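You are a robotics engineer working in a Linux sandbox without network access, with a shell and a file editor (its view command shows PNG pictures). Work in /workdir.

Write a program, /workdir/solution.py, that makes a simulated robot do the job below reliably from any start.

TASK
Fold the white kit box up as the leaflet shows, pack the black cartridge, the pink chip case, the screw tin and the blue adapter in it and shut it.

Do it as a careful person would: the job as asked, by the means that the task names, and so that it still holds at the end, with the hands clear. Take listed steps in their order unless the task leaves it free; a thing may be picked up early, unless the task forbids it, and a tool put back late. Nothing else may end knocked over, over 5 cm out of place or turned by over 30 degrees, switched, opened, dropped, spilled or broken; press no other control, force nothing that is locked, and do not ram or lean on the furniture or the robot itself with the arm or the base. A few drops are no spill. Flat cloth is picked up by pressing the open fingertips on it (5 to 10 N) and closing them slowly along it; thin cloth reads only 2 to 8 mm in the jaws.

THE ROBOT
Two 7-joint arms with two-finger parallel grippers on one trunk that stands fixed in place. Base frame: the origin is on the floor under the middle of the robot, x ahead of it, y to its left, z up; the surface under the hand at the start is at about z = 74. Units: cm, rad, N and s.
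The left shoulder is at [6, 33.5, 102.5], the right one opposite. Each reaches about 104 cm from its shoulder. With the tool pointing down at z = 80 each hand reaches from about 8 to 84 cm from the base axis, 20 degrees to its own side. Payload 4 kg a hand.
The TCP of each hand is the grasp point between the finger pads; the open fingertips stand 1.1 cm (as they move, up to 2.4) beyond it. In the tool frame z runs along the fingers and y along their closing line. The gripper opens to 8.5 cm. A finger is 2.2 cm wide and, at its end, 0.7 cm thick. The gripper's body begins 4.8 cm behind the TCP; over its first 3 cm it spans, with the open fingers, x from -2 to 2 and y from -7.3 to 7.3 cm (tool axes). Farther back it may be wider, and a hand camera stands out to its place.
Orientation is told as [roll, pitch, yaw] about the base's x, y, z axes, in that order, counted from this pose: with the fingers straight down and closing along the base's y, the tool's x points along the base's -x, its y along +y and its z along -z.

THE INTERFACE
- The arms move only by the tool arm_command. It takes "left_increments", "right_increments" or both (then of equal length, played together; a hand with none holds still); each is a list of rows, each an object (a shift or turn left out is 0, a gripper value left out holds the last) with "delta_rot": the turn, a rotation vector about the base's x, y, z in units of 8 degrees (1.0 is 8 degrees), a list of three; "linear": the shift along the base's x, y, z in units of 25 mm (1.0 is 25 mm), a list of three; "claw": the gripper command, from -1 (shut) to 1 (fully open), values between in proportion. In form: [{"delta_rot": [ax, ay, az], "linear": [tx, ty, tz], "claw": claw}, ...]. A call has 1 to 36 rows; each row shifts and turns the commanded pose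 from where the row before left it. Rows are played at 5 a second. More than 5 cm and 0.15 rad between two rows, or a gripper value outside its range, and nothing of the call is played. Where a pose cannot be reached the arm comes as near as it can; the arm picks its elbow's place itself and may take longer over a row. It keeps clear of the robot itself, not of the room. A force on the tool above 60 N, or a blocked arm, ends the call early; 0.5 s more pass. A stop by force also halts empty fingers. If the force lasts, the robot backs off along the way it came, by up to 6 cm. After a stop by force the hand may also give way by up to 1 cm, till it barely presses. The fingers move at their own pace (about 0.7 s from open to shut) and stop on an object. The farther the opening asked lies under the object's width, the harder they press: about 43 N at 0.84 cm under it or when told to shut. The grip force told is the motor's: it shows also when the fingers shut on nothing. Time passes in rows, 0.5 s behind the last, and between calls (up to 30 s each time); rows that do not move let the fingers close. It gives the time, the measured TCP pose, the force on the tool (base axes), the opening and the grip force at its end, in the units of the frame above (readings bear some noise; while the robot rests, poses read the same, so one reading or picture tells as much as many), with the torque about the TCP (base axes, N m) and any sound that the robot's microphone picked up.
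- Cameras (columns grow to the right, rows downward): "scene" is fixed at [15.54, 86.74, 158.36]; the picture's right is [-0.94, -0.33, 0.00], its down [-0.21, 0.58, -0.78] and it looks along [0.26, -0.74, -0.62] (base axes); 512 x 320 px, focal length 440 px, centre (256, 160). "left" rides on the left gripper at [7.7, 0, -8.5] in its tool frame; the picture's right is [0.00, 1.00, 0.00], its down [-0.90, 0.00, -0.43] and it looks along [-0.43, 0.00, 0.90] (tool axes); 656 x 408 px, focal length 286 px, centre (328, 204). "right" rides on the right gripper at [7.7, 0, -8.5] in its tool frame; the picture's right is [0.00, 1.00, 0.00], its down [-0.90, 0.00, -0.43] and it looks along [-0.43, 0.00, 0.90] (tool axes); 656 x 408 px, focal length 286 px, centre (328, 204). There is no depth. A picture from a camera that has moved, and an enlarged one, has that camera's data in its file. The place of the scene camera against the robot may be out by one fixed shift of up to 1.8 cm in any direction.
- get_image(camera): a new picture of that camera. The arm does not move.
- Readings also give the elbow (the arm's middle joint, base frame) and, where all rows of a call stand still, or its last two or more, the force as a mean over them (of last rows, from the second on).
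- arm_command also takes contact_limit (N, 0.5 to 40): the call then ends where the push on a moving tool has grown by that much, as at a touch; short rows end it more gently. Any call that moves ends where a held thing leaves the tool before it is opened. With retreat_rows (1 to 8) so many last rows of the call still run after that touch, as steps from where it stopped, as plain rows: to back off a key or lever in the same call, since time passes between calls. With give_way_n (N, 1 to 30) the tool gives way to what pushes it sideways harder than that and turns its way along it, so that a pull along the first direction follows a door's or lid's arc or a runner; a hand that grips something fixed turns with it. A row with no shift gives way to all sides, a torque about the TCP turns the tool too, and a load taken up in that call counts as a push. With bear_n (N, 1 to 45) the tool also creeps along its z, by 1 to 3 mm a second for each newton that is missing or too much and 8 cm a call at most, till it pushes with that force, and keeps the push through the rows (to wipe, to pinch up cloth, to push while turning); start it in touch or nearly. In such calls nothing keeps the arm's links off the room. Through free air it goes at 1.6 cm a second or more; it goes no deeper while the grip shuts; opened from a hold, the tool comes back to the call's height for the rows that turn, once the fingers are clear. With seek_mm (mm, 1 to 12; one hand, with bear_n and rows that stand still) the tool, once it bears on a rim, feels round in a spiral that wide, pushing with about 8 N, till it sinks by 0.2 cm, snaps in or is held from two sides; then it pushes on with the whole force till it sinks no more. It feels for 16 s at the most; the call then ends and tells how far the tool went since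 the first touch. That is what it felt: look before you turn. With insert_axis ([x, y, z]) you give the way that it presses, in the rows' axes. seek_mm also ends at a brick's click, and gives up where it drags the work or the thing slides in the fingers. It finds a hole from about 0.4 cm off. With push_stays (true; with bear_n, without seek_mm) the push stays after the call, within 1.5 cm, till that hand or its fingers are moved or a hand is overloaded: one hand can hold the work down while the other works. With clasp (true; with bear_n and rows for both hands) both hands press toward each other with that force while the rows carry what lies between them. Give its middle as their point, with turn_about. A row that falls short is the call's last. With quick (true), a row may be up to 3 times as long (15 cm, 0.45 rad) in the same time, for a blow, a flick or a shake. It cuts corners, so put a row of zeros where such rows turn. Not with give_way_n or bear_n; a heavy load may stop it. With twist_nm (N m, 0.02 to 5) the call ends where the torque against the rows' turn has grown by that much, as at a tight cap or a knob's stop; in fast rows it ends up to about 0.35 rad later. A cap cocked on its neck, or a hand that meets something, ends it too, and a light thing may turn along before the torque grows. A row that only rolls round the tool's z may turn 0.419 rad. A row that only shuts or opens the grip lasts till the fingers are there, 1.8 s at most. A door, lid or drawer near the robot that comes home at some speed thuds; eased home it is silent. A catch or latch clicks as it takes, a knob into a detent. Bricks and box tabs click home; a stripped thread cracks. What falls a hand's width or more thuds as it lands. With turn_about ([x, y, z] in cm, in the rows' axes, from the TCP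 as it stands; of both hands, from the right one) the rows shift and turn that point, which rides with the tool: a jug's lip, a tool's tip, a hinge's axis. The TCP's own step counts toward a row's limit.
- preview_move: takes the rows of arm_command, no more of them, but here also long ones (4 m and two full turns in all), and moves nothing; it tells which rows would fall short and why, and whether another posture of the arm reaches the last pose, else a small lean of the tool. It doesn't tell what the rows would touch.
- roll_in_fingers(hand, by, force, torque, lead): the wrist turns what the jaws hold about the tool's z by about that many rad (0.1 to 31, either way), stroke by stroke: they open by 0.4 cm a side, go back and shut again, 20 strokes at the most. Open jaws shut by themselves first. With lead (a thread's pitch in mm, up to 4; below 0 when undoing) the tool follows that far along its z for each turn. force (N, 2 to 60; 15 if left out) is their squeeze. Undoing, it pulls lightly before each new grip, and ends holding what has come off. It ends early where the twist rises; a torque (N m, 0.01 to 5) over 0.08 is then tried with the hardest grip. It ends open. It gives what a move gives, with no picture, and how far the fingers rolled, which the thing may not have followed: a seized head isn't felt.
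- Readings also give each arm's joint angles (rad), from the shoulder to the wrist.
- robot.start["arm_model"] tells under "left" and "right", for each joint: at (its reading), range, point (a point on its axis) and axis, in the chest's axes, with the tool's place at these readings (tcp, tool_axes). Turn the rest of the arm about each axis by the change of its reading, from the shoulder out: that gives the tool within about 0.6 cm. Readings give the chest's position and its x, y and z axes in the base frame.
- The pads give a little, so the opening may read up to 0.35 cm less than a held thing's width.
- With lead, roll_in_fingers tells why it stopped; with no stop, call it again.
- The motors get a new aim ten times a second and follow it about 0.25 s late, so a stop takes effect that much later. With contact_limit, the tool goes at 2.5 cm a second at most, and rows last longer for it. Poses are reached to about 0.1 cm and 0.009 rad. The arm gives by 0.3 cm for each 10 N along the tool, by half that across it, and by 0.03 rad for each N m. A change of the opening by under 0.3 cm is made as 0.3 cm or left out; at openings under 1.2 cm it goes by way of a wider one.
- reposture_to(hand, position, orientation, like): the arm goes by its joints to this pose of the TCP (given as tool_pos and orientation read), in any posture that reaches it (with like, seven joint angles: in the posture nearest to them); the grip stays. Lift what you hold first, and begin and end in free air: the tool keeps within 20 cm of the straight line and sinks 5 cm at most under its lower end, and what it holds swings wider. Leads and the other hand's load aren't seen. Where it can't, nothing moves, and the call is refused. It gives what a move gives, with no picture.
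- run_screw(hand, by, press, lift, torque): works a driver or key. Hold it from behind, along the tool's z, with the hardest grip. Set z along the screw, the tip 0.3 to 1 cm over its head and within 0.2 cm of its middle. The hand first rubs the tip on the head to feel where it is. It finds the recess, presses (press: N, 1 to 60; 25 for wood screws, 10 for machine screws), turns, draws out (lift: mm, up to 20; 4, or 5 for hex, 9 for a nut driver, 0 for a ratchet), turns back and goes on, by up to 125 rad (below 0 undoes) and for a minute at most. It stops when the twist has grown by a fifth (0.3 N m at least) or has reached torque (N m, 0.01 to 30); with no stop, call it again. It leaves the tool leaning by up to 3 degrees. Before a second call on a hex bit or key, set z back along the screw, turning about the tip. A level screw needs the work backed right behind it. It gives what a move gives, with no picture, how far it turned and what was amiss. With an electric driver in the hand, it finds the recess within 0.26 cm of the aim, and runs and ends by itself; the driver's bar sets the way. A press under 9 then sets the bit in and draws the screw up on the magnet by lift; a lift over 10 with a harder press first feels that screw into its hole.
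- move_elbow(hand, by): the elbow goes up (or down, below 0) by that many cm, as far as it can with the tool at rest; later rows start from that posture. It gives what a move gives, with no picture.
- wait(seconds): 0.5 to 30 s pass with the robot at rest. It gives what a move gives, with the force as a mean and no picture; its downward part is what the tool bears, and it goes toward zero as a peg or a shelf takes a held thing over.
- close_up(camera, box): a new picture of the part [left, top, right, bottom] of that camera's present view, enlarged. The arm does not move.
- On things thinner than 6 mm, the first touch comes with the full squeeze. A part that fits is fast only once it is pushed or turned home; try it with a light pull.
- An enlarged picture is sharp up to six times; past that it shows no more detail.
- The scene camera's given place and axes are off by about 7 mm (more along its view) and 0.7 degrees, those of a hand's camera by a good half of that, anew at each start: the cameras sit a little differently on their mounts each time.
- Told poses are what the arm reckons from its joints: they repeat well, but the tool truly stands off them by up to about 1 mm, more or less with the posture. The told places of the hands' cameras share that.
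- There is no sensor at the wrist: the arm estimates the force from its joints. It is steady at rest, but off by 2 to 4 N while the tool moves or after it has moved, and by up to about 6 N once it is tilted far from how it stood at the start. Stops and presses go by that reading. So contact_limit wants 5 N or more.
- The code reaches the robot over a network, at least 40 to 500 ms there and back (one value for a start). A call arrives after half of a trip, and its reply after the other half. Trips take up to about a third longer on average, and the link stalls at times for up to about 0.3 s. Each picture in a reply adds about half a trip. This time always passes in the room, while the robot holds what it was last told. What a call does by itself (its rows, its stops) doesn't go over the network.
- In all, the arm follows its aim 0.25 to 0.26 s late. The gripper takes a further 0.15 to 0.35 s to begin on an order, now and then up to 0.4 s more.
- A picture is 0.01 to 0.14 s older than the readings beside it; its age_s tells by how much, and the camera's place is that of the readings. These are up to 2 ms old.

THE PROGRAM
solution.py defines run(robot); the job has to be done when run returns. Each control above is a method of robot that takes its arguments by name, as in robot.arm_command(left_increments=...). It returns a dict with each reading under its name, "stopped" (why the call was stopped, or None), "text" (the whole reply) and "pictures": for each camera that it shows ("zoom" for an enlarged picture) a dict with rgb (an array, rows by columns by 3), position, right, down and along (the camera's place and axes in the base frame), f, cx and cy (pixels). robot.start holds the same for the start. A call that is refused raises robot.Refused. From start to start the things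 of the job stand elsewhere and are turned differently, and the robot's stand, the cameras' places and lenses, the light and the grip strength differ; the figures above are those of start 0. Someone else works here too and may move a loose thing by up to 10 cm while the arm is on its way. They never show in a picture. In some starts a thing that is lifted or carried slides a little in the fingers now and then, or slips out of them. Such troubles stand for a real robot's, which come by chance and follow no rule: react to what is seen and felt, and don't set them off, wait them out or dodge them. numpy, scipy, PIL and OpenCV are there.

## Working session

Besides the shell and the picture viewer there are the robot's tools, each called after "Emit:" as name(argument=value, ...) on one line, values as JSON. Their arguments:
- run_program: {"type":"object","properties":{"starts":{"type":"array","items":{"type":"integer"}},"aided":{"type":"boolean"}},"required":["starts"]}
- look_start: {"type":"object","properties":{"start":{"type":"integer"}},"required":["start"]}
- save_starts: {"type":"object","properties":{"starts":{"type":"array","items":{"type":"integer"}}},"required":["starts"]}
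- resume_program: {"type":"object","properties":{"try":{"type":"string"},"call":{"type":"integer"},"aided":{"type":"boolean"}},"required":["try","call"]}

Start 0 reads:
clock: 0.0
left_tool_pos: [52.13, 15.27, 101.47]
left_orientation: [0.002, 0.0, 0.001]
left_force: [0.0, 0.0, 0.0]
left_torque: [0.0, 0.0, 0.0]
left_grip_width: 8.52
left_grip_force: 0.1
left_joint angles: [-0.035, 0.56, -0.693, 1.33, 0.354, 1.375, 2.491]
left_elbow: [27.98, 34.4, 138.3]
right_tool_pos: [49.14, -23.25, 102.97]
right_orientation: [0.0, -0.002, 0.0]
right_force: [0.0, 0.0, 0.0]
right_torque: [0.0, 0.0, 0.0]
right_grip_width: 8.52
right_grip_force: 0.0
right_joint angles: [-0.452, 0.562, -1.121, 1.477, 0.508, 1.417, 2.457]
right_elbow: [25.42, -43.4, 138.41]
chest position: [-0.0, -0.02, 102.48]
chest axes: [[1.0, 0.0004, 0.0], [-0.0004, 1.0, 0.0], [0.0, 0.0, 1.0]]
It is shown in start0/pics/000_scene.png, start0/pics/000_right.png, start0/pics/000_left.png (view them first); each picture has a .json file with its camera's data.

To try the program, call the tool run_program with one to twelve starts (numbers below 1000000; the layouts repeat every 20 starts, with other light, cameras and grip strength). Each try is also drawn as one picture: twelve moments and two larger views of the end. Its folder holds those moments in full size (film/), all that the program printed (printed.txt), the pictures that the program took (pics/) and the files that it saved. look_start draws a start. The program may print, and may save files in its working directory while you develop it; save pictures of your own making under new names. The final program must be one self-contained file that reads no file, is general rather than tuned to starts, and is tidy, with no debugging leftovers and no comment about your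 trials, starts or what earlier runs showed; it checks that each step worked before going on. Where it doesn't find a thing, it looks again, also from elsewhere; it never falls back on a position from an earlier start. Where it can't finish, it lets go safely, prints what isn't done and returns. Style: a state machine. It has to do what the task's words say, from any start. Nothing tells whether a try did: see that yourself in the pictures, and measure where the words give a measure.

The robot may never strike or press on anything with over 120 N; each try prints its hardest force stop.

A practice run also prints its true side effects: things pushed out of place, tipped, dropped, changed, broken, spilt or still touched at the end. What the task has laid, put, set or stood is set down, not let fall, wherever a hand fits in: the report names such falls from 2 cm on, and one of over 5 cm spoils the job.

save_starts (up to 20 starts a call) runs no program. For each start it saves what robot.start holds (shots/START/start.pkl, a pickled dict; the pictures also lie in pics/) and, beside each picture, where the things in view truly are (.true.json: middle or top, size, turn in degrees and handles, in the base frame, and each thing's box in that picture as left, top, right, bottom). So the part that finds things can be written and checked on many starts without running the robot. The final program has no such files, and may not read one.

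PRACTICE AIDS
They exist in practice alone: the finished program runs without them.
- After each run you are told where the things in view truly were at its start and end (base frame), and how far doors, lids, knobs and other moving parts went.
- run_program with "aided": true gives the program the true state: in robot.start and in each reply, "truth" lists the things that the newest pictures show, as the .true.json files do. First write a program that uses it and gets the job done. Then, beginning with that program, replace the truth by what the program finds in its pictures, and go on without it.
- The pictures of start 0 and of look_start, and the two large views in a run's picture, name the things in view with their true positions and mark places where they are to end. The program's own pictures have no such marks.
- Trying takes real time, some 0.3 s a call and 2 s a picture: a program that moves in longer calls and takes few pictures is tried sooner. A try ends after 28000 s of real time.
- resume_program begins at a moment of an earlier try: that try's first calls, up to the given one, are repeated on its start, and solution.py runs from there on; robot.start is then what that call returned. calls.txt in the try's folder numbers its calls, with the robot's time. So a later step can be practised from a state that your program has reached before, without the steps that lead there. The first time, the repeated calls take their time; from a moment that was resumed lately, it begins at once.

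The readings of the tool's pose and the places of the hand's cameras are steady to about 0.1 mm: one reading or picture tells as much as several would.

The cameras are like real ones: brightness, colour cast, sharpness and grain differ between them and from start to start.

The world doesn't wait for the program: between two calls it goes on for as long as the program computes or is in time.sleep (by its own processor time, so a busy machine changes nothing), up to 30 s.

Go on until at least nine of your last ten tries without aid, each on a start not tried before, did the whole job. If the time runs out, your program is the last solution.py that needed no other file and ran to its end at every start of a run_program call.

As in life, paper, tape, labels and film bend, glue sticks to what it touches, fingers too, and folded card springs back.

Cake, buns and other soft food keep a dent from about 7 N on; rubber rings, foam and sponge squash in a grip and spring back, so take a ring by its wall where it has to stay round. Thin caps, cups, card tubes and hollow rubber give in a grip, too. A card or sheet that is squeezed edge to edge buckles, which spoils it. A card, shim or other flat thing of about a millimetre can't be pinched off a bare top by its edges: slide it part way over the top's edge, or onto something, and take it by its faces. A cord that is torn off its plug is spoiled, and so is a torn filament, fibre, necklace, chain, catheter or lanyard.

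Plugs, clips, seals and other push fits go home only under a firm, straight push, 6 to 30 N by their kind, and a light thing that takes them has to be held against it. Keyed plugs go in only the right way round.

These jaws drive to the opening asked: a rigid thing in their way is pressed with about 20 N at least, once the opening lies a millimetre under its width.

```bash
cd /workdir; ls -laR . | head -50; cat start0/pics/*.json; nproc; free -g
```

```text
.:
total 16
drwxr-xr-x  4 agent agent 4096 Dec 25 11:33 .
drwxr-xr-x 22 root  root  4096 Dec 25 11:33 ..
drwxr-xr-x  2 agent agent 4096 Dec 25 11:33 pics
drwxr-xr-x  3 agent agent 4096 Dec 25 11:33 start0

./pics:
total 8
drwxr-xr-x 2 agent agent 4096 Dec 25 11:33 .
drwxr-xr-x 4 agent agent 4096 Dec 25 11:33 ..

./start0:
total 12
drwxr-xr-x 3 agent agent 4096 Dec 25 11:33 .
drwxr-xr-x 4 agent agent 4096 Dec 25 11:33 ..
drwxr-xr-x 2 agent agent 4096 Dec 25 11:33 pics

./start0/pics:
total 1040
drwxr-xr-x 2 agent agent   4096 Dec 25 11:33 .
drwxr-xr-x 3 agent agent   4096 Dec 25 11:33 ..
-rw-r--r-- 1 agent agent    193 Jan  1  1970 000_left.json
-rw-r--r-- 1 agent agent 379328 Jan  1  1970 000_left.png
-rw-r--r-- 1 agent agent    191 Jan  1  1970 000_right.json
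-rw-r--r-- 1 agent agent 384228 Jan  1  1970 000_right.png
-rw-r--r-- 1 agent agent    195 Jan  1  1970 000_scene.json
-rw-r--r-- 1 agent agent 274460 Jan  1  1970 000_scene.png
{"position": [44.53, 15.3, 109.84], "right": [-0.0007, 1.0, 0.0017], "down": [0.9034, -0.0001, 0.4288], "along": [0.4288, 0.0018, -0.9034], "f": 285.7, "cx": 328.0, "cy": 204.0, "age_s": 0.099}{"position": [41.52, -23.32, 111.43], "right": [0.0008, 1.0, 0.0009], "down": [0.9024, -0.0011, 0.431], "along": [0.431, 0.0005, -0.9024], "f": 285.7, "cx": 328.0, "cy": 204.0, "age_s": 0.12}{"position": [15.54, 86.74, 158.36], "right": [-0.9429, -0.3332, 0.0], "down": [-0.2066, 0.5846, -0.7846], "along": [0.2614, -0.7397, -0.62], "f": 439.6, "cx": 256.0, "cy": 160.0, "age_s": 0.104}2
               total        used        free      shared  buff/cache   available
Mem:               3           0           3           0           0           3
Swap:              0           0           0
```

View /workdir/start0/pics/000_scene.png

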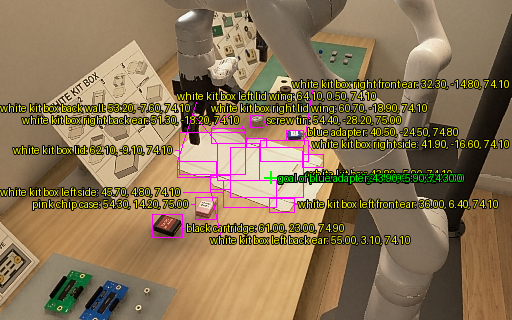

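View /workdir/start0/pics/000_right.png

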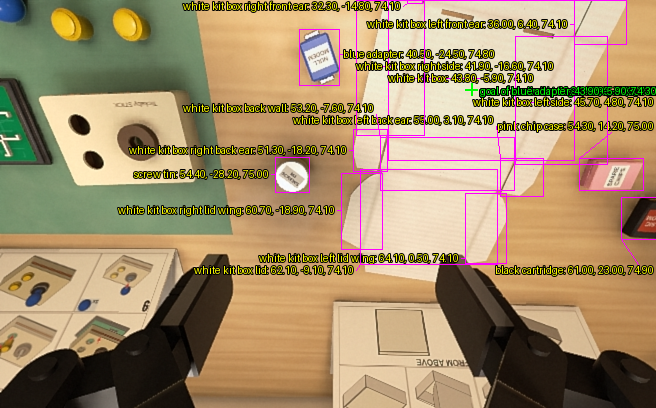

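View /workdir/start0/pics/000_left.png

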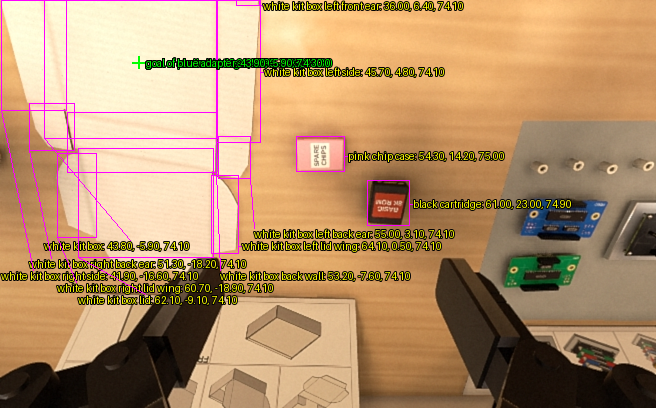

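Emit:
save_starts(starts=[0,1,2,3,4,5,6,7,8,9,10,11,12,13,14,15,16,17,18,19])

```text
shots/0: start.pkl, pics/000_scene.true.json, pics/000_right.true.json, pics/000_left.true.json
shots/1: start.pkl, pics/000_scene.true.json, pics/000_right.true.json, pics/000_left.true.json
shots/2: start.pkl, pics/000_scene.true.json, pics/000_right.true.json, pics/000_left.true.json
shots/3: start.pkl, pics/000_scene.true.json, pics/000_right.true.json, pics/000_left.true.json
shots/4: start.pkl, pics/000_scene.true.json, pics/000_right.true.json, pics/000_left.true.json
shots/5: start.pkl, pics/000_scene.true.json, pics/000_right.true.json, pics/000_left.true.json
shots/6: start.pkl, pics/000_scene.true.json, pics/000_right.true.json, pics/000_left.true.json
shots/7: start.pkl, pics/000_scene.true.json, pics/000_right.true.json, pics/000_left.true.json
shots/8: start.pkl, pics/000_scene.true.json, pics/000_right.true.json, pics/000_left.true.json
shots/9: start.pkl, pics/000_scene.true.json, pics/000_right.true.json, pics/000_left.true.json
shots/10: start.pkl, pics/000_scene.true.json, pics/000_right.true.json, pics/000_left.true.json
shots/11: start.pkl, pics/000_scene.true.json, pics/000_right.true.json, pics/000_left.true.json
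shots/12: start.pkl, pics/000_scene.true.json, pics/000_right.true.json, pics/000_left.true.json
shots/13: start.pkl, pics/000_scene.true.json, pics/000_right.true.json, pics/000_left.true.json
shots/14: start.pkl, pics/000_scene.true.json, pics/000_right.true.json, pics/000_left.true.json
shots/15: start.pkl, pics/000_scene.true.json, pics/000_right.true.json, pics/000_left.true.json
shots/16: start.pkl, pics/000_scene.true.json, pics/000_right.true.json, pics/000_left.true.json
shots/17: start.pkl, pics/000_scene.true.json, pics/000_right.true.json, pics/000_left.true.json
shots/18: start.pkl, pics/000_scene.true.json, pics/000_right.true.json, pics/000_left.true.json
shots/19: start.pkl, pics/000_scene.true.json, pics/000_right.true.json, pics/000_left.true.json
```

```bash
cd /workdir; ls -R shots/0; cat shots/0/pics/000_scene.true.json; python3 -c "
import pickle
s=pickle.load(open('shots/0/start.pkl','rb'))
for k,v in s.items():
    if k=='pictures':
        for c,p in v.items(): print(c,{a:(b if a!='rgb' else b.shape) for a,b in p.items()})
    else: print(k,repr(v))
"; python3 --version; pip list 2>/dev/null
```

```text
shots/0:
pics
start.pkl

shots/0/pics:
000_left.json
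000_left.png
000_left.true.json
000_right.json
000_right.png
000_right.true.json
000_scene.json
000_scene.png
000_scene.true.json
{"time_s": 0.0, "things": [{"name": "white kit box", "centre": [43.8, -5.9, 74.1], "size": [17.3, 14.8, 0.3], "yaw": -100.0, "tilt": 0, "foot_top_z": [74.0, 74.3], "box": [230, 147, 303, 197]}, {"name": "black cartridge", "centre": [61.0, 23.0, 74.9], "size": [4.6, 5.8, 1.8], "yaw": -94.0, "tilt": 0, "foot_top_z": [74.0, 75.8], "box": [152, 214, 182, 237]}, {"name": "white kit box inside", "top": [43.9, -5.9, 74.3], "size": [14.6, 11.1], "yaw": -100.0}, {"name": "pink chip case", "centre": [54.3, 14.2, 75.0], "size": [3.8, 5.6, 2.0], "yaw": -179.0, "tilt": 0, "foot_top_z": [74.0, 76.0], "box": [195, 197, 217, 219]}, {"name": "screw tin", "centre": [54.4, -28.2, 75.0], "size": [4.4, 4.4, 2.1], "yaw": 50.0, "tilt": 0, "foot_top_z": [74.0, 76.1], "box": [250, 115, 263, 127]}, {"name": "blue adapter", "centre": [40.5, -24.5, 74.8], "size": [3.4, 5.4, 1.7], "yaw": -69.0, "tilt": 0, "foot_top_z": [74.0, 75.7], "box": [286, 130, 303, 140]}, {"name": "white kit box right back ear", "centre": [51.3, -18.2, 74.1], "handles": [[53.1, -18.1, 74.1]], "moves": "turns", "axis": [-0.17, -0.98, 0.0], "pivot": [48.8, -17.8, 74.1], "now": 0.0, "shut_open": [90.0, 0.0], "box": [246, 138, 266, 147]}, {"name": "white kit box left side", "centre": [45.7, 4.8, 74.1], "moves": "turns", "axis": [0.98, -0.17, 0.0], "pivot": [45.3, 2.6, 74.1], "now": 0.0, "shut_open": [90.0, 0.0], "box": [223, 180, 276, 207]}, {"name": "white kit box left back ear", "centre": [55.0, 3.1, 74.1], "handles": [[56.6, 1.9, 74.1]], "moves": "turns", "axis": [-0.17, -0.98, 0.0], "pivot": [52.6, 3.6, 74.1], "now": 0.0, "shut_open": [90.0, 0.0], "box": [210, 175, 230, 189]}, {"name": "white kit box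 right side", "centre": [41.9, -16.6, 74.1], "moves": "turns", "axis": [-0.98, 0.17, 0.0], "pivot": [42.3, -14.4, 74.1], "now": 0.0, "shut_open": [90.0, 0.0], "box": [260, 140, 308, 161]}, {"name": "white kit box right lid wing", "centre": [60.7, -18.9, 74.1], "handles": [[61.4, -20.1, 74.1]], "moves": "turns", "axis": [-0.98, 0.17, 0.0], "pivot": [60.7, -17.2, 74.1], "now": 0.0, "shut_open": [90.0, 0.0], "box": [211, 128, 245, 143]}, {"name": "white kit box left front ear", "centre": [36.0, 6.4, 74.1], "handles": [[33.8, 5.9, 74.1]], "moves": "turns", "axis": [0.17, 0.98, 0.0], "pivot": [38.7, 6.0, 74.1], "now": -0.0, "shut_open": [90.0, 0.0], "box": [269, 198, 294, 212]}, {"name": "white kit box back wall", "centre": [53.2, -7.6, 74.1], "moves": "turns", "axis": [-0.17, -0.98, 0.0], "pivot": [51.1, -7.2, 74.1], "now": -0.0, "shut_open": [90.0, 0.0], "box": [217, 143, 259, 180]}, {"name": "white kit box left lid wing", "centre": [64.1, 0.5, 74.1], "handles": [[65.2, 1.4, 74.1]], "moves": "turns", "axis": [0.98, -0.17, 0.0], "pivot": [63.6, -1.1, 74.1], "now": 0.0, "shut_open": [90.0, 0.0], "box": [177, 161, 216, 177]}, {"name": "white kit box right front ear", "centre": [32.3, -14.8, 74.1], "handles": [[30.3, -14.0, 74.1]], "moves": "turns", "axis": [0.17, 0.98, 0.0], "pivot": [34.9, -15.4, 74.1], "now": -0.0, "shut_open": [90.0, 0.0], "box": [302, 154, 323, 167]}, {"name": "white kit box lid", "centre": [62.1, -9.1, 74.1], "moves": "turns", "axis": [-0.17, -0.98, 0.0], "pivot": [55.3, -7.9, 74.1], "now": 0.0, "shut_open": [90.0, 0.0], "box": [179, 132, 245, 174]}]}stopped None
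text 'clock: 0.0\nleft_tool_pos: [52.13, 15.27, 101.47]\nleft_orientation: [0.002, 0.0, 0.001]\nleft_force: [0.0, 0.0, 0.0]\nleft_torque: [0.0, 0.0, 0.0]\nleft_grip_width: 8.52\nleft_grip_force: 0.1\nleft_joint angles: [-0.035, 0.56, -0.693, 1.33, 0.354, 1.375, 2.491]\nleft_elbow: [27.98, 34.4, 138.3]\nright_tool_pos: [49.14, -23.25, 102.97]\nright_orientation: [0.0, -0.002, 0.0]\nright_force: [0.0, 0.0, 0.0]\nright_torque: [0.0, 0.0, 0.0]\nright_grip_width: 8.52\nright_grip_force: 0.0\nright_joint angles: [-0.452, 0.562, -1.121, 1.477, 0.508, 1.417, 2.457]\nright_elbow: [25.42, -43.4, 138.41]\nchest position: [-0.0, -0.02, 102.48]\nchest axes: [[1.0, 0.0004, 0.0], [-0.0004, 1.0, 0.0], [0.0, 0.0, 1.0]]'
clock 0.0
left_tool_pos [52.13, 15.27, 101.47]
left_orientation [0.002, 0.0, 0.001]
left_force [0.0, 0.0, 0.0]
left_torque [0.0, 0.0, 0.0]
left_grip_width 8.52
left_grip_force 0.1
left_joint angles [-0.035, 0.56, -0.693, 1.33, 0.354, 1.375, 2.491]
left_elbow [27.98, 34.4, 138.3]
right_tool_pos [49.14, -23.25, 102.97]
right_orientation [0.0, -0.002, 0.0]
right_force [0.0, 0.0, 0.0]
right_torque [0.0, 0.0, 0.0]
right_grip_width 8.52
right_grip_force 0.0
right_joint angles [-0.452, 0.562, -1.121, 1.477, 0.508, 1.417, 2.457]
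right_elbow [25.42, -43.4, 138.41]
chest position [-0.0, -0.02, 102.48]
chest axes [[1.0, 0.0004, 0.0], [-0.0004, 1.0, 0.0], [0.0, 0.0, 1.0]]
scene {'position': array([ 15.54,  86.74, 158.36]), 'right': array([-0.9429, -0.3332,  0.    ]), 'down': array([-0.2066,  0.5846, -0.7846]), 'along': array([ 0.2614, -0.7397, -0.62  ]), 'f': 439.6, 'cx': 256.0, 'cy': 160.0, 'age_s': 0.104, 'rgb': (320, 512, 3)}
right {'position': array([ 41.52, -23.32, 111.43]), 'right': array([8.e-04, 1.e+00, 9.e-04]), 'down': array([ 0.9024, -0.0011,  0.431 ]), 'along': array([ 4.310e-01,  5.000e-04, -9.024e-01]), 'f': 285.7, 'cx': 328.0, 'cy': 204.0, 'age_s': 0.12, 'rgb': (408, 656, 3)}
left {'position': array([ 44.53,  15.3 , 109.84]), 'right': array([-7.0e-04,  1.0e+00,  1.7e-03]), 'down': array([ 9.034e-01, -1.000e-04,  4.288e-01]), 'along': array([ 0.4288,  0.0018, -0.9034]), 'f': 285.7, 'cx': 328.0, 'cy': 204.0, 'age_s': 0.099, 'rgb': (408, 656, 3)}
arm_model {'left': {'at': [-0.03403, 0.56095, -0.69324, 1.33012, 0.35448, 1.37497, 2.48989], 'range': [[-3.05433, 3.05433], [-2.19911, 2.19911], [-3.05433, 3.05433], [0.03491, 2.53073], [-3.05433, 3.05433], [-2.04204, 2.04204], [-3.05433, 3.05433]], 'point': [[6.0, 33.0, -12.84], [5.98, 33.54, 0.0], [17.15, 34.56, 17.81], [28.0, 34.43, 35.84], [43.93, 21.54, 31.99], [52.19, 15.23, 29.91], [52.17, 15.24, 13.17]], 'axis': [[0.0, 0.0, -1.0], [-0.0341, 0.9994, 0.0], [0.5317, 0.0181, 0.8467], [0.5146, 0.7872, -0.34], [0.7801, -0.5944, -0.1955], [0.6061, 0.7954, 0.0004], [-0.0005, 0.0009, -1.0]], 'slides': [False, False, False, False, False, False, False], 'tcp': [52.16, 15.25, -1.04], 'tool_axes': [[-1.0, -0.0005, 0.0005], [-0.0005, 1.0, 0.0009], [-0.0005, 0.0009, -1.0]]}, 'right': {'at': [-0.45221, 0.562, -1.1205, 1.47725, 0.50772, 1.41703, 2.4569],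 'range': [[-3.05433, 3.05433], [-2.19911, 2.19911], [-3.05433, 3.05433], [0.03491, 2.53073], [-3.05433, 3.05433], [-2.04204, 2.04204], [-3.05433, 3.05433]], 'point': [[6.0, -33.0, -12.84], [5.77, -33.48, 0.0], [15.57, -38.96, 17.8], [25.34, -43.39, 35.91], [41.0, -29.92, 33.05], [49.1, -23.29, 31.44], [49.12, -23.28, 14.7]], 'axis': [[0.0, 0.0, 1.0], [0.437, 0.8995, 0.0], [-0.4793, 0.2329, -0.8462], [-0.4951, 0.7244, 0.4798], [-0.7663, -0.6243, 0.1519], [-0.6318, 0.7752, -0.0009], [-0.0016, -0.0001, 1.0]], 'slides': [False, False, False, False, False, False, False], 'tcp': [49.14, -23.27, 0.49], 'tool_axes': [[-1.0, 0.0009, -0.0016], [0.0009, 1.0, 0.0001], [0.0016, 0.0001, -1.0]]}}
Python 3.13.15
```

```bash
cd /workdir; python3 -c "
import json
for i in range(20):
    T={}
    for c in ['scene','left','right']:
        for t in json.load(open(f'shots/{i}/pics/000_{c}.true.json'))['things']: T[t['name']]=t
    print(i, 'box',T['white kit box']['centre'],T['white kit box']['size'],T['white kit box']['yaw'],'in',T['white kit box inside']['size'])
    for n in T:
        if not n.startswith('white'): print('     ',n,T[n]['centre'],T[n]['size'],T[n]['yaw'])
"; python3 -c "import cv2,scipy,numpy,PIL;print(cv2.__version__,scipy.__version__,numpy.__version__)"; python3 -c "import matplotlib"; python3 -c "import mujoco"
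```

```text
0 box [43.8, -5.9, 74.1] [17.3, 14.8, 0.3] -100.0 in [14.6, 11.1]
      black cartridge [61.0, 23.0, 74.9] [4.6, 5.8, 1.8] -94.0
      pink chip case [54.3, 14.2, 75.0] [3.8, 5.6, 2.0] -179.0
      screw tin [54.4, -28.2, 75.0] [4.4, 4.4, 2.1] 50.0
      blue adapter [40.5, -24.5, 74.8] [3.4, 5.4, 1.7] -69.0
1 box [48.1, 2.3, 74.1] [17.3, 14.8, 0.3] -125.0 in [14.6, 11.1]
      black cartridge [74.3, 20.2, 74.9] [4.6, 5.8, 1.8] 146.0
      pink chip case [52.9, 23.6, 75.0] [3.8, 5.6, 2.0] -84.0
      screw tin [49.2, -18.5, 75.0] [4.4, 4.4, 2.1] 178.0
      blue adapter [41.7, -22.3, 74.8] [3.4, 5.4, 1.7] -99.0
      joystick cover [54.5, -38.0, 76.3] [15.2, 10.6, 4.7] -88.0
      fire button [42.5, -34.5, 75.4] [2.9, 2.9, 2.8] -90.0
2 box [40.0, 1.7, 74.1] [17.3, 14.8, 0.3] -70.0 in [14.6, 11.1]
      black cartridge [42.4, 26.7, 74.9] [4.6, 5.8, 1.8] -58.0
      pink chip case [55.3, 27.5, 75.0] [3.8, 5.6, 2.0] -51.0
      screw tin [43.1, -23.8, 75.0] [4.4, 4.4, 2.1] 172.0
      blue adapter [32.4, -21.6, 74.8] [3.4, 5.4, 1.7] 5.0
      joystick cover [44.5, -38.0, 76.3] [15.2, 10.6, 4.7] -88.0
      fire button [32.5, -34.5, 75.4] [2.9, 2.9, 2.8] -90.0
3 box [46.3, -1.2, 74.1] [17.3, 14.8, 0.3] -83.0 in [14.6, 11.1]
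      black cartridge [62.5, 24.1, 74.9] [4.6, 5.8, 1.8] 18.0
      pink chip case [46.8, 18.6, 75.0] [3.8, 5.6, 2.0] -139.0
      screw tin [61.7, -18.1, 75.0] [4.4, 4.4, 2.1] -139.0
      blue adapter [38.3, -22.3, 74.8] [3.4, 5.4, 1.7] -29.0
      joystick cover [49.5, -43.0, 76.3] [15.2, 10.6, 4.7] -88.0
      fire button [37.5, -39.5, 75.4] [2.9, 2.9, 2.8] -90.0
4 box [44.4, 4.5, 74.1] [17.3, 14.8, 0.3] -88.0 in [14.6, 11.1]
      black cartridge [71.3, 33.9, 74.9] [4.6, 5.8, 1.8] 173.0
      pink chip case [64.7, 25.0, 75.0] [3.8, 5.6, 2.0] -37.0
      screw tin [61.4, -12.4, 75.0] [4.4, 4.4, 2.1] -100.0
      blue adapter [40.3, -19.2, 74.8] [3.4, 5.4, 1.7] -72.0
5 box [42.6, -6.8, 74.1] [17.3, 14.8, 0.3] -79.0 in [14.6, 11.1]
      black cartridge [38.6, 26.4, 74.9] [4.6, 5.8, 1.8] -78.0
      pink chip case [54.4, 14.9, 75.0] [3.8, 5.6, 2.0] 83.0
      screw tin [51.4, -25.5, 75.0] [4.4, 4.4, 2.1] 44.0
      blue adapter [44.1, -25.9, 74.8] [3.4, 5.4, 1.7] 17.0
6 box [41.1, 6.1, 74.2] [17.3, 14.8, 0.3] 16.0 in [14.6, 11.1]
      black cartridge [61.6, 12.4, 74.9] [4.6, 5.8, 1.8] 52.0
      pink chip case [57.3, 26.7, 75.0] [3.8, 5.6, 2.0] 61.0
      screw tin [68.5, -22.0, 75.0] [4.4, 4.4, 2.1] -26.0
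      blue adapter [51.5, -30.3, 74.8] [3.4, 5.4, 1.7] 10.0
7 box [53.7, -4.5, 74.1] [17.3, 14.8, 0.3] -90.0 in [14.6, 11.1]
      black cartridge [60.9, 31.5, 74.9] [4.6, 5.8, 1.8] 87.0
      pink chip case [83.2, 9.2, 75.0] [3.8, 5.6, 2.0] -11.0
      screw tin [58.4, -27.1, 75.0] [4.4, 4.4, 2.1] -31.0
      blue adapter [44.6, -25.2, 74.8] [3.4, 5.4, 1.7] -136.0
      fire button [47.5, -39.5, 75.4] [2.9, 2.9, 2.8] -90.0
8 box [53.6, -8.6, 74.1] [17.3, 14.8, 0.3] -110.0 in [14.6, 11.1]
      black cartridge [52.4, 17.5, 74.9] [4.6, 5.8, 1.8] -164.0
      pink chip case [72.5, 21.5, 75.0] [3.8, 5.6, 2.0] -19.0
      screw tin [62.7, -30.9, 75.0] [4.4, 4.4, 2.1] -146.0
      blue adapter [46.8, -35.5, 74.8] [3.4, 5.4, 1.7] 154.0
      fire button [47.5, -44.5, 75.4] [2.9, 2.9, 2.8] -90.0
9 box [37.9, -13.0, 74.1] [17.3, 14.8, 0.3] -102.0 in [14.6, 11.1]
      black cartridge [34.7, 15.0, 74.9] [4.6, 5.8, 1.8] -150.0
      pink chip case [55.5, 3.3, 75.0] [3.8, 5.6, 2.0] -135.0
      screw tin [51.9, -35.4, 75.0] [4.4, 4.4, 2.1] -144.0
      blue adapter [29.5, -32.4, 74.8] [3.4, 5.4, 1.7] 1.0
      joystick cover [44.5, -48.0, 76.3] [15.2, 10.6, 4.7] -88.0
      leaflet [71.4, -68.0, 87.3] [42.0, 19.3, 26.5] -90.0
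10 box [44.5, -4.0, 74.1] [17.3, 14.8, 0.3] -126.0 in [14.6, 11.1]
      black cartridge [50.5, 24.6, 74.9] [4.6, 5.8, 1.8] -168.0
      pink chip case [64.0, 11.9, 75.0] [3.8, 5.6, 2.0] -135.0
      screw tin [37.0, -34.5, 75.0] [4.4, 4.4, 2.1] 103.0
      blue adapter [43.1, -26.4, 74.8] [3.4, 5.4, 1.7] 90.0
11 box [41.9, -1.6, 74.1] [17.3, 14.8, 0.3] -90.0 in [14.6, 11.1]
      black cartridge [61.0, 20.5, 74.9] [4.6, 5.8, 1.8] -152.0
      pink chip case [37.5, 18.4, 75.0] [3.8, 5.6, 2.0] 159.0
      screw tin [25.6, -18.6, 75.0] [4.4, 4.4, 2.1] 112.0
      blue adapter [39.5, -20.8, 74.8] [3.4, 5.4, 1.7] 168.0
      joystick cover [44.5, -38.0, 76.3] [15.2, 10.6, 4.7] -88.0
      fire button [32.5, -34.5, 75.4] [2.9, 2.9, 2.8] -90.0
12 box [45.1, 3.5, 74.2] [17.3, 14.8, 0.3] 9.0 in [14.6, 11.1]
      black cartridge [68.0, 25.1, 74.9] [4.6, 5.8, 1.8] 120.0
      pink chip case [60.6, 10.4, 75.0] [3.8, 5.6, 2.0] 120.0
      screw tin [64.7, -28.9, 75.0] [4.4, 4.4, 2.1] 20.0
      blue adapter [62.9, -13.9, 74.8] [3.4, 5.4, 1.7] -59.0
13 box [49.2, -6.2, 74.2] [17.3, 14.8, 0.3] -99.0 in [14.6, 11.1]
      black cartridge [55.7, 14.3, 74.9] [4.6, 5.8, 1.8] 17.0
      pink chip case [72.9, 12.9, 75.0] [3.8, 5.6, 2.0] -172.0
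      screw tin [36.5, -34.1, 75.0] [4.4, 4.4, 2.1] 98.0
      blue adapter [48.4, -27.1, 74.8] [3.4, 5.4, 1.7] -58.0
      joystick cover [49.5, -48.0, 76.3] [15.2, 10.6, 4.7] -88.0
      fire button [37.5, -44.5, 75.4] [2.9, 2.9, 2.8] -90.0
14 box [51.9, -6.9, 74.1] [17.3, 14.8, 0.3] -73.0 in [14.6, 11.1]
      black cartridge [68.3, 19.9, 74.9] [4.6, 5.8, 1.8] 141.0
      pink chip case [42.7, 12.7, 75.0] [3.8, 5.6, 2.0] -37.0
      screw tin [65.4, -38.7, 75.0] [4.4, 4.4, 2.1] 109.0
      blue adapter [57.6, -29.5, 74.8] [3.4, 5.4, 1.7] -96.0
      fire button [42.5, -44.5, 75.4] [2.9, 2.9, 2.8] -90.0
15 box [41.4, -2.5, 74.1] [17.3, 14.8, 0.3] -65.0 in [14.6, 11.1]
      black cartridge [56.7, 21.7, 74.9] [4.6, 5.8, 1.8] 87.0
      pink chip case [45.4, 21.3, 75.0] [3.8, 5.6, 2.0] 178.0
      screw tin [41.1, -25.1, 75.0] [4.4, 4.4, 2.1] -144.0
      blue adapter [57.4, -20.8, 74.8] [3.4, 5.4, 1.7] -18.0
      joystick cover [49.5, -43.0, 76.3] [15.2, 10.6, 4.7] -88.0
      fire button [37.5, -39.5, 75.4] [2.9, 2.9, 2.8] -90.0
16 box [48.2, -5.9, 74.1] [17.3, 14.8, 0.3] -106.0 in [14.6, 11.1]
      black cartridge [34.2, 12.6, 74.9] [4.6, 5.8, 1.8] 40.0
      pink chip case [53.1, 27.0, 75.0] [3.8, 5.6, 2.0] 174.0
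      screw tin [42.8, -27.0, 75.0] [4.4, 4.4, 2.1] -26.0
      blue adapter [58.9, -31.2, 74.8] [3.4, 5.4, 1.7] 12.0
      joystick cover [49.5, -43.0, 76.3] [15.2, 10.6, 4.7] -88.0
      fire button [37.5, -45.9, 75.4] [2.9, 2.9, 2.8] -90.0
17 box [44.6, -3.1, 74.2] [17.3, 14.8, 0.3] -75.0 in [14.6, 11.1]
      black cartridge [54.9, 21.1, 74.9] [4.6, 5.8, 1.8] 125.0
      pink chip case [64.3, 31.4, 75.0] [3.8, 5.6, 2.0] -90.0
      screw tin [52.9, -26.7, 75.0] [4.4, 4.4, 2.1] -172.0
      blue adapter [41.3, -27.3, 74.8] [3.4, 5.4, 1.7] -38.0
      joystick cover [49.5, -43.0, 76.3] [15.2, 10.6, 4.7] -88.0
      fire button [37.5, -39.5, 75.4] [2.9, 2.9, 2.8] -90.0
18 box [49.4, -14.6, 74.1] [17.3, 14.8, 0.3] -61.0 in [14.6, 11.1]
      black cartridge [64.7, 15.4, 74.9] [4.6, 5.8, 1.8] -32.0
      pink chip case [46.6, 8.3, 75.0] [3.8, 5.6, 2.0] -166.0
      screw tin [30.8, -29.8, 75.0] [4.4, 4.4, 2.1] -123.0
      blue adapter [56.8, -34.0, 74.8] [3.4, 5.4, 1.7] 90.0
      joystick cover [49.5, -48.0, 76.3] [15.2, 10.6, 4.7] -88.0
      fire button [37.5, -50.9, 75.4] [2.9, 2.9, 2.8] -90.0
19 box [39.9, -13.1, 74.1] [17.3, 14.8, 0.3] -98.0 in [14.6, 11.1]
      black cartridge [59.0, 5.6, 74.9] [4.6, 5.8, 1.8] -141.0
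      pink chip case [50.0, 11.2, 75.0] [3.8, 5.6, 2.0] 54.0
      screw tin [32.8, -34.4, 75.0] [4.4, 4.4, 2.1] 178.0
      blue adapter [50.9, -36.3, 74.8] [3.4, 5.4, 1.7] -17.0
      joystick cover [44.5, -53.0, 76.3] [15.2, 10.6, 4.7] -88.0
      fire button [32.5, -49.5, 75.4] [2.9, 2.9, 2.8] -90.0
4.12.0 1.16.1 2.3.5Traceback (most recent call last):
  File "<string>", line 1, in <module>
    import matplotlib
ModuleNotFoundError: No module named 'matplotlib'
```

```bash
cd /workdir; mkdir -p v; python3 -c "
from PIL import Image
for k in range(2):
    W=Image.new('RGB',(512*3,320*4))
    for j in range(10):
        i=k*10+j
        W.paste(Image.open(f'shots/{i}/pics/000_scene.png'),(512*(j%3),320*(j//3)))
    W.save(f'v/scenes{k}.png')
"
```

```text
(no output)
```

View /workdir/v/scenes0.png

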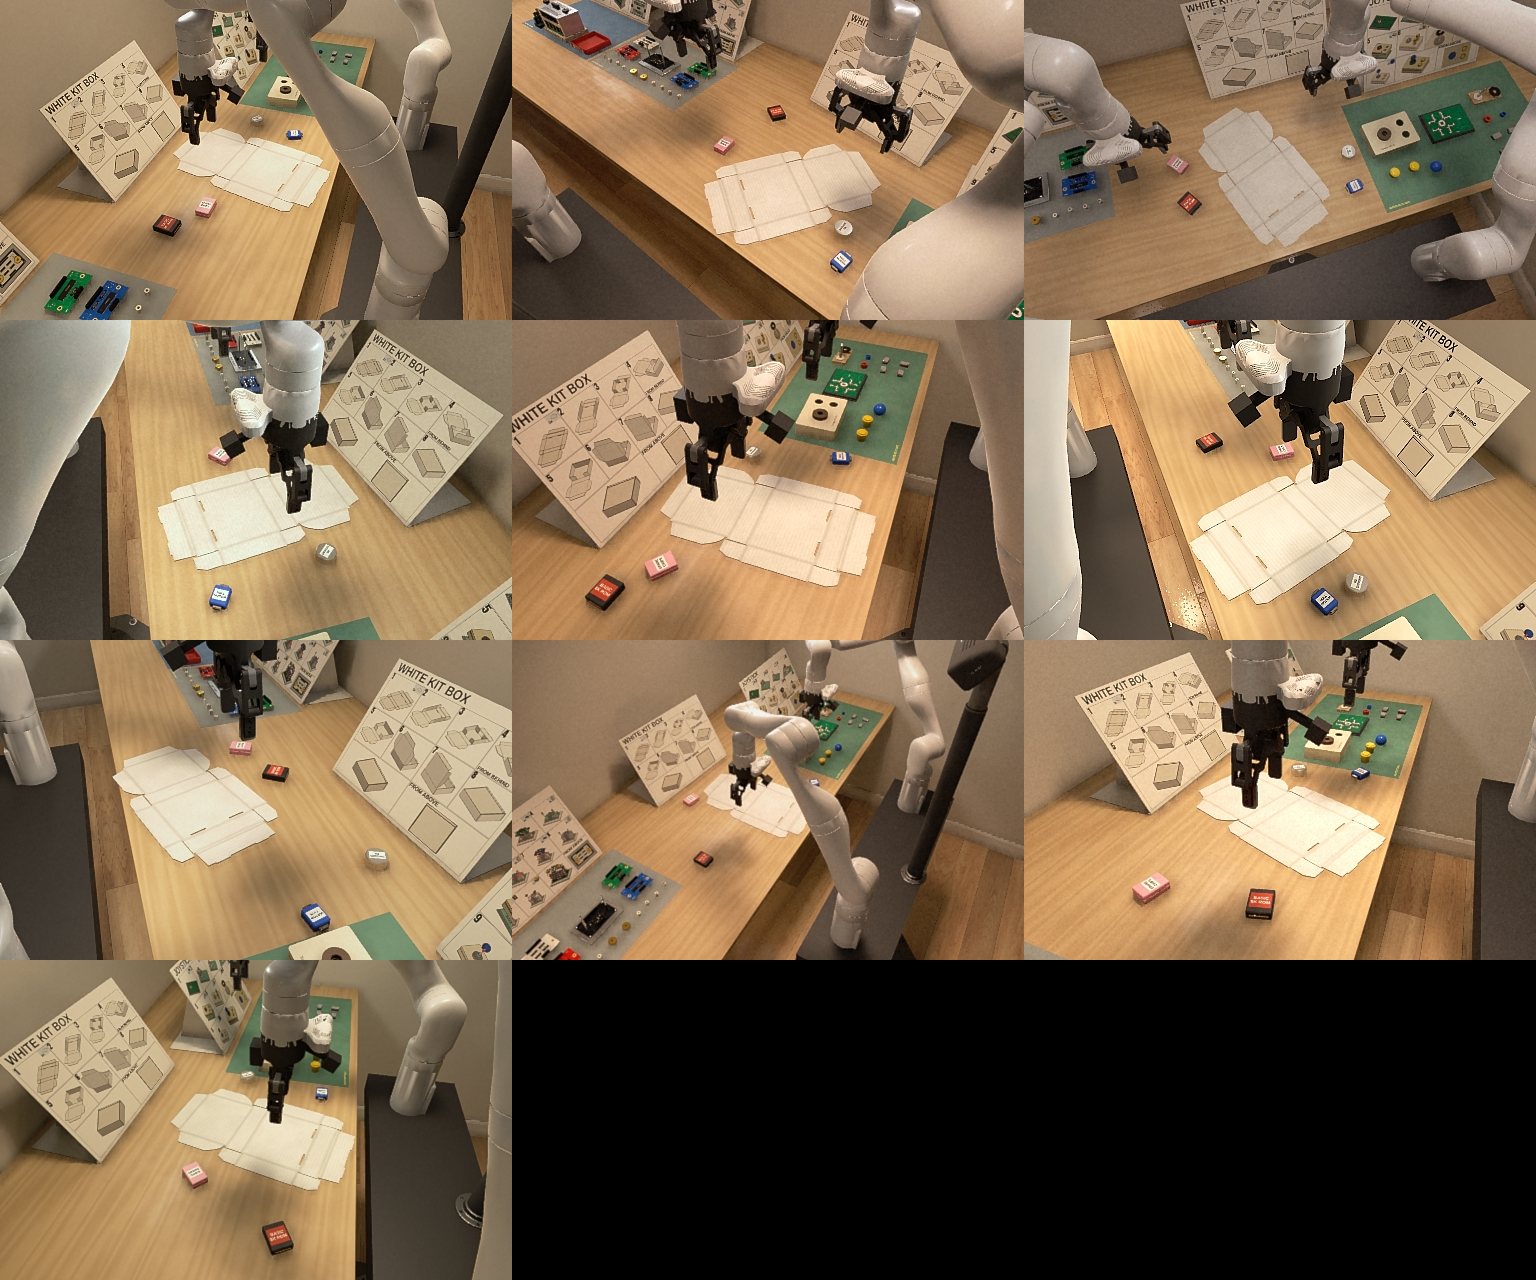

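```bash
cd /workdir; python3 -c "import mujoco; print(mujoco.__version__)"; python3 -c "
import pkgutil; print(sorted(m.name for m in pkgutil.iter_modules() if 'site-packages' in str(getattr(m.module_finder,'path',''))))"
cat > solution.py <<'EOF'
import numpy as np
from scipy.spatial.transform import Rotation as Ro
def rows(p0,R0,p1,R1,claw=None):
    d=np.array(p1,float)-p0; w=(R1*R0.inv()).as_rotvec()
    n=int(max(1,np.ceil(np.linalg.norm(d)/3),np.ceil(np.linalg.norm(w)/0.12)))
    r={'linear':list(d/n/2.5),'delta_rot':list(np.degrees(w)/n/8)}
    if claw is not None: r['claw']=claw
    return [dict(r) for _ in range(n)]
def run(robot):
    s=robot.start
    def mv(h,p,e,claw=None):
        nonlocal s
        s=robot.arm_command(**{h+'_increments':rows(np.array(s[h+'_tool_pos']),Ro.from_euler('xyz',s[h+'_orientation']),p,Ro.from_euler('xyz',e),claw)})
        print(s['text']); print(s.keys(), s['pictures'].keys())
    mv('right',[50,-35,103],[0,0,0])
    mv('left',[62,-5,100],[0,-0.6,0])
    r=robot.get_image(camera='left'); print(r['text'],r.keys())
    for b in ([100,0,400,190],[300,0,600,190],[100,120,400,310],[300,120,600,310]):
        r=robot.close_up(camera='left',box=b); print(r['text'],{k:(v if k!='rgb' else v.shape) for k,v in r['pictures']['zoom'].items()})
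    mv('left',[48,-6,103],[0,0.3,0])
    r=robot.get_image(camera='left')
EOF
```

```text
3.10.0
['OpenGL', 'PIL', 'absl', 'etils', 'fsspec', 'glfw', 'importlib_resources', 'mujoco', 'numpy', 'scipy', 'typing_extensions', 'zipp']
```

Emit:
run_program(starts=[0], aided=true)

```text
start 0: the program ran to its end; ended at 11 s after 9 calls; force stops 0; side effects: none; picture: runs/002_start0/film.png
truly, at the start (base frame, cm): white kit box middle [43.8, -5.9, 74.1], turned -100.0 degrees; black cartridge middle [61.0, 23.0, 74.9], turned -94.0 degrees; white kit box inside top [43.9, -5.9, 74.3], turned -100.0 degrees; pink chip case middle [54.3, 14.2, 75.0], turned -179.0 degrees; screw tin middle [54.4, -28.2, 75.0], turned 50.0 degrees; blue adapter middle [40.5, -24.5, 74.8], turned -69.0 degrees; white kit box right back ear middle [51.3, -18.2, 74.1], turned to 0.0 degrees (shut 90.0, open 0.0); white kit box left side middle [45.7, 4.8, 74.1], turned to 0.0 degrees (shut 90.0, open 0.0); white kit box left back ear middle [55.0, 3.1, 74.1], turned to 0.0 degrees (shut 90.0, open 0.0); white kit box right side middle [41.9, -16.6, 74.1], turned to 0.0 degrees (shut 90.0, open 0.0); white kit box right lid wing middle [60.7, -18.9, 74.1], turned to 0.0 degrees (shut 90.0, open 0.0); white kit box left front ear middle [36.0, 6.4, 74.1], turned to -0.0 degrees (shut 90.0, open 0.0); white kit box back wall middle [53.2, -7.6, 74.1], turned to -0.0 degrees (shut 90.0, open 0.0); white kit box left lid wing middle [64.1, 0.5, 74.1], turned to 0.0 degrees (shut 90.0, open 0.0); white kit box right front ear middle [32.3, -14.8, 74.1], turned to -0.0 degrees (shut 90.0, open 0.0); white kit box lid middle [62.1, -9.1, 74.1], turned to 0.0 degrees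 (shut 90.0, open 0.0)
truly, at the end (base frame, cm): white kit box middle [43.8, -5.9, 74.1], turned -100.0 degrees; black cartridge middle [61.0, 23.0, 74.9], turned -94.0 degrees; white kit box inside top [43.9, -5.9, 74.3], turned -100.0 degrees; pink chip case middle [54.3, 14.2, 75.0], turned -179.0 degrees; screw tin middle [54.4, -28.2, 75.0], turned 50.0 degrees; blue adapter middle [40.5, -24.5, 74.8], turned -69.0 degrees; joystick cover middle [49.5, -48.0, 76.3], turned -88.0 degrees; white kit box back wall middle [53.2, -7.6, 74.1], turned to -0.0 degrees (shut 90.0, open 0.0); white kit box left side middle [45.7, 4.8, 74.1], turned to 0.0 degrees (shut 90.0, open 0.0); white kit box left back ear middle [55.0, 3.1, 74.1], turned to 0.0 degrees (shut 90.0, open 0.0); white kit box right side middle [41.9, -16.6, 74.1], turned to 0.0 degrees (shut 90.0, open 0.0); white kit box right back ear middle [51.3, -18.2, 74.1], turned to 0.0 degrees (shut 90.0, open 0.0); fire button middle [37.5, -44.5, 75.4], turned -90.0 degrees; white kit box front wall middle [34.3, -4.2, 74.1], turned to -0.0 degrees (shut 90.0, open 0.0); white kit box lid middle [62.1, -9.1, 74.1], turned to 0.0 degrees (shut 90.0, open 0.0); white kit box wall top middle [31.9, -3.8, 74.1], turned to -0.0 degrees (shut 90.0, open 0.0)
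truly, parts that move: white kit box right back ear turns from 90 (shut) to 0 (open) degrees: 0 at the start, 0 to 0 on the way, 0 at the end; white kit box left side turns from 90 (shut) to 0 (open) degrees: 0 at the start, 0 to 0 on the way, 0 at the end; white kit box left back ear turns from 90 (shut) to 0 (open) degrees: 0 at the start, 0 to 0 on the way, 0 at the end; white kit box right side turns from 90 (shut) to 0 (open) degrees: 0 at the start, 0 to 0 on the way, 0 at the end; white kit box right lid wing turns from 90 (shut) to 0 (open) degrees: 0 at the start, 0 to 0 on the way, 0 at the end; white kit box left front ear turns from 90 (shut) to 0 (open) degrees: -0 at the start, -0 to -0 on the way, -0 at the end; white kit box back wall turns from 90 (shut) to 0 (open) degrees: -0 at the start, -0 to -0 on the way, -0 at the end; white kit box left lid wing turns from 90 (shut) to 0 (open) degrees: 0 at the start, 0 to 0 on the way, 0 at the end
ed', 'text', 'taken', 'truth', 'pictures'])
2.15 times; it has an f, cx and cy of its own {'position': array([ 50.89,  -4.97, 102.63]), 'right': array([ 1.9e-03,  1.0e+00, -9.0e-04]), 'down': array([ 5.024e-01, -2.000e-04,  8.647e-01]), 'along': array([ 0.8647, -0.0021, -0.5024]), 'f': 613.6, 'cx': 495.5, 'cy': 438.1, 'age_s': 0.112, 'rgb': (408, 656, 3)}
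2.15 times; it has an f, cx and cy of its own {'position': array([ 50.89,  -4.97, 102.63]), 'right': array([ 1.9e-03,  1.0e+00, -8.0e-04]), 'down': array([ 5.024e-01, -3.000e-04,  8.646e-01]), 'along': array([ 0.8646, -0.002 , -0.5024]), 'f': 613.6, 'cx': 66.0, 'cy': 438.1, 'age_s': 0.111, 'rgb': (408, 656, 3)}
2.15 times; it has an f, cx and cy of its own {'position': array([ 50.89,  -4.97, 102.62]), 'right': array([ 1.9e-03,  1.0e+00, -8.0e-04]), 'down': array([ 5.025e-01, -3.000e-04,  8.646e-01]), 'along': array([ 0.8646, -0.002 , -0.5025]), 'f': 613.6, 'cx': 495.5, 'cy': 180.4, 'age_s': 0.12, 'rgb': (408, 656, 3)}
2.15 times; it has an f, cx and cy of its own {'position': array([ 50.89,  -4.97, 102.63]), 'right': array([ 1.9e-03,  1.0e+00, -8.0e-04]), 'down': array([ 5.025e-01, -3.000e-04,  8.646e-01]), 'along': array([ 0.8646, -0.002 , -0.5025]), 'f': 613.6, 'cx': 66.0, 'cy': 180.4, 'age_s': 0.119, 'rgb': (408, 656, 3)}
clock: 10.0
left_tool_pos: [47.96, -5.89, 103.02]
left_orientation: [0.0, 0.297, -0.002]
left_force: [-0.2, 1.1, 0.0]
left_torque: [-0.09, 0.18, 0.1]
left_grip_width: 8.52
left_grip_force: 0.0
left_joint angles: [0.499, 0.963, -0.679, 0.524, 0.319, 1.941, 2.257]
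left_elbow: [36.51, 17.19, 126.81]
right_tool_pos: [49.96, -35.05, 103.04]
right_orientation: [0.0, -0.002, 0.0]
right_force: [1.2, -0.3, 1.4]
right_torque: [0.07, 0.12, -0.02]
right_grip_width: 8.52
right_grip_force: 0.1
right_joint angles: [-0.735, 0.567, -1.147, 1.484, 0.518, 1.422, 2.712]
right_elbow: [21.83, -48.49, 138.29]
left joints allow a turn about the tool's z of: [0.873, -5.585]
chest position: [-0.0, -0.02, 102.48]
chest axes: [[1.0, 0.0, 0.0], [0.0, 1.0, 0.0], [0.0, 0.0, 1.0]]
dict_keys(['stopped', 'text', 'clock', 'left_tool_pos', 'left_orientation', 'left_force', 'left_torque', 'left_grip_width', 'left_grip_force', 'left_joint angles', 'left_elbow', 'right_tool_pos', 'right_orientation', 'right_force', 'right_torque', 'right_grip_width', 'right_grip_force', 'right_joint angles', 'right_elbow', "left joints allow a turn about the tool's z of", 'chest position', 'chest axes', 'truth', 'pictures']) dict_keys([])
```

```bash
cd /workdir; ls -R runs/002_start0; cat runs/002_start0/calls.txt; head -c 2500 runs/002_start0/printed.txt
```

```text
runs/002_start0:
calls.txt
film
film.png
pics
printed.txt
solution.py

runs/002_start0/film:
00_0s.png
01_0s.png
02_5s.png
03_5s.png
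04_5s.png
05_5s.png
06_10s.png
07_10s.png
08_10s.png
09_10s.png
10_11s.png
11_11s.png

runs/002_start0/pics:
000_left.json
000_left.png
000_right.json
000_right.png
000_scene.json
000_scene.png
003_left.json
003_left.png
004_zoom.json
004_zoom.png
006_zoom.json
006_zoom.png
007_zoom.json
007_zoom.png
008_zoom.json
008_zoom.png
010_left.json
010_left.png
1 1.6 s arm_command
2 4.1 s arm_command
3 4.5 s get_image
4 5.2 s close_up
5 5.8 s close_up
6 6.4 s close_up
7 7.1 s close_up
8 10.0 s arm_command
9 10.4 s get_image
clock: 1.6
left_tool_pos: [52.14, 15.27, 101.47]
left_orientation: [0.0, 0.0, 0.001]
left_force: [-0.2, -0.7, -0.2]
left_torque: [0.07, -0.02, 0.0]
left_grip_width: 8.52
left_grip_force: 0.1
left_joint angles: [-0.035, 0.56, -0.693, 1.33, 0.354, 1.375, 2.491]
left_elbow: [27.98, 34.4, 138.3]
right_tool_pos: [49.98, -35.05, 103.03]
right_orientation: [0.003, -0.002, 0.0]
right_force: [1.5, 0.2, 1.4]
right_torque: [0.0, 0.19, 0.03]
right_grip_width: 8.52
right_grip_force: 0.1
right_joint angles: [-0.737, 0.569, -1.148, 1.484, 0.518, 1.421, 2.716]
right_elbow: [21.8, -48.59, 138.21]
right joints allow a turn about the tool's z of: [6.283, -0.873]
chest position: [-0.0, -0.02, 102.48]
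chest axes: [[1.0, 0.0, 0.0], [0.0, 1.0, 0.0], [0.0, 0.0, 1.0]]
dict_keys(['stopped', 'text', 'clock', 'left_tool_pos', 'left_orientation', 'left_force', 'left_torque', 'left_grip_width', 'left_grip_force', 'left_joint angles', 'left_elbow', 'right_tool_pos', 'right_orientation', 'right_force', 'right_torque', 'right_grip_width', 'right_grip_force', 'right_joint angles', 'right_elbow', "right joints allow a turn about the tool's z of", 'chest position', 'chest axes', 'truth', 'pictures']) dict_keys([])
clock: 4.1
left_tool_pos: [61.96, -5.08, 100.03]
left_orientation: [0.0, -0.599, 0.0]
left_force: [-0.4, 1.4, 1.3]
left_torque: [-0.05, 0.25, -0.25]
left_grip_width: 8.52
left_grip_force: 0.1
left_joint angles: [0.541, 0.672, -0.438, 1.286, 0.887, 0.976, 1.878]
left_elbow: [28.61, 20.1, 135.6]
right_tool_pos: [49.96, -35.05, 103.03]
right_orientation: [0.0, -0.002, 0.0]
right_force: [1.4, -0.1, 1.2]
right_torque: [0.03, 0.23, -0.11]
right_grip_width: 8.52
right_grip_force: 0.2
right_joint angles: [-0.733, 0.567, -1.147, 1.484, 0.52, 1.422, 2.712]
right_elbow: [21.83, -48.49, 138.29]
left joints allow a turn about the tool's z of: [1.222, -6.109]
chest position: [-0.0, -0.02, 102.48]
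chest axes: [[1.0, 0.0, 0.0], [0.0, 1.0, 0.0], [0.0, 0.0, 1.0]]
dict_keys(['stopped', 'text', 'clock', 'left_tool_pos', 'left_orientation', 'left_force', 'left_torque', 'left_grip_width', 'left_grip_force', 'left_joint angles', 'left_elbow', 'right_tool_pos', 'right_orientation', 'right_force', 'right_torque', 'right_grip_width', 'right_grip_force', 'right_joint angles', 'right_elbow', "left joints allow a turn about the tool's z of", 'chest position', 'chest axes', 'truth', 'pictures']) dict_keys([])
taken dict_keys(['stopped', 'text', 'taken', 'truth', 'pictures'])
2.15 times; it has an f, cx and cy o
```

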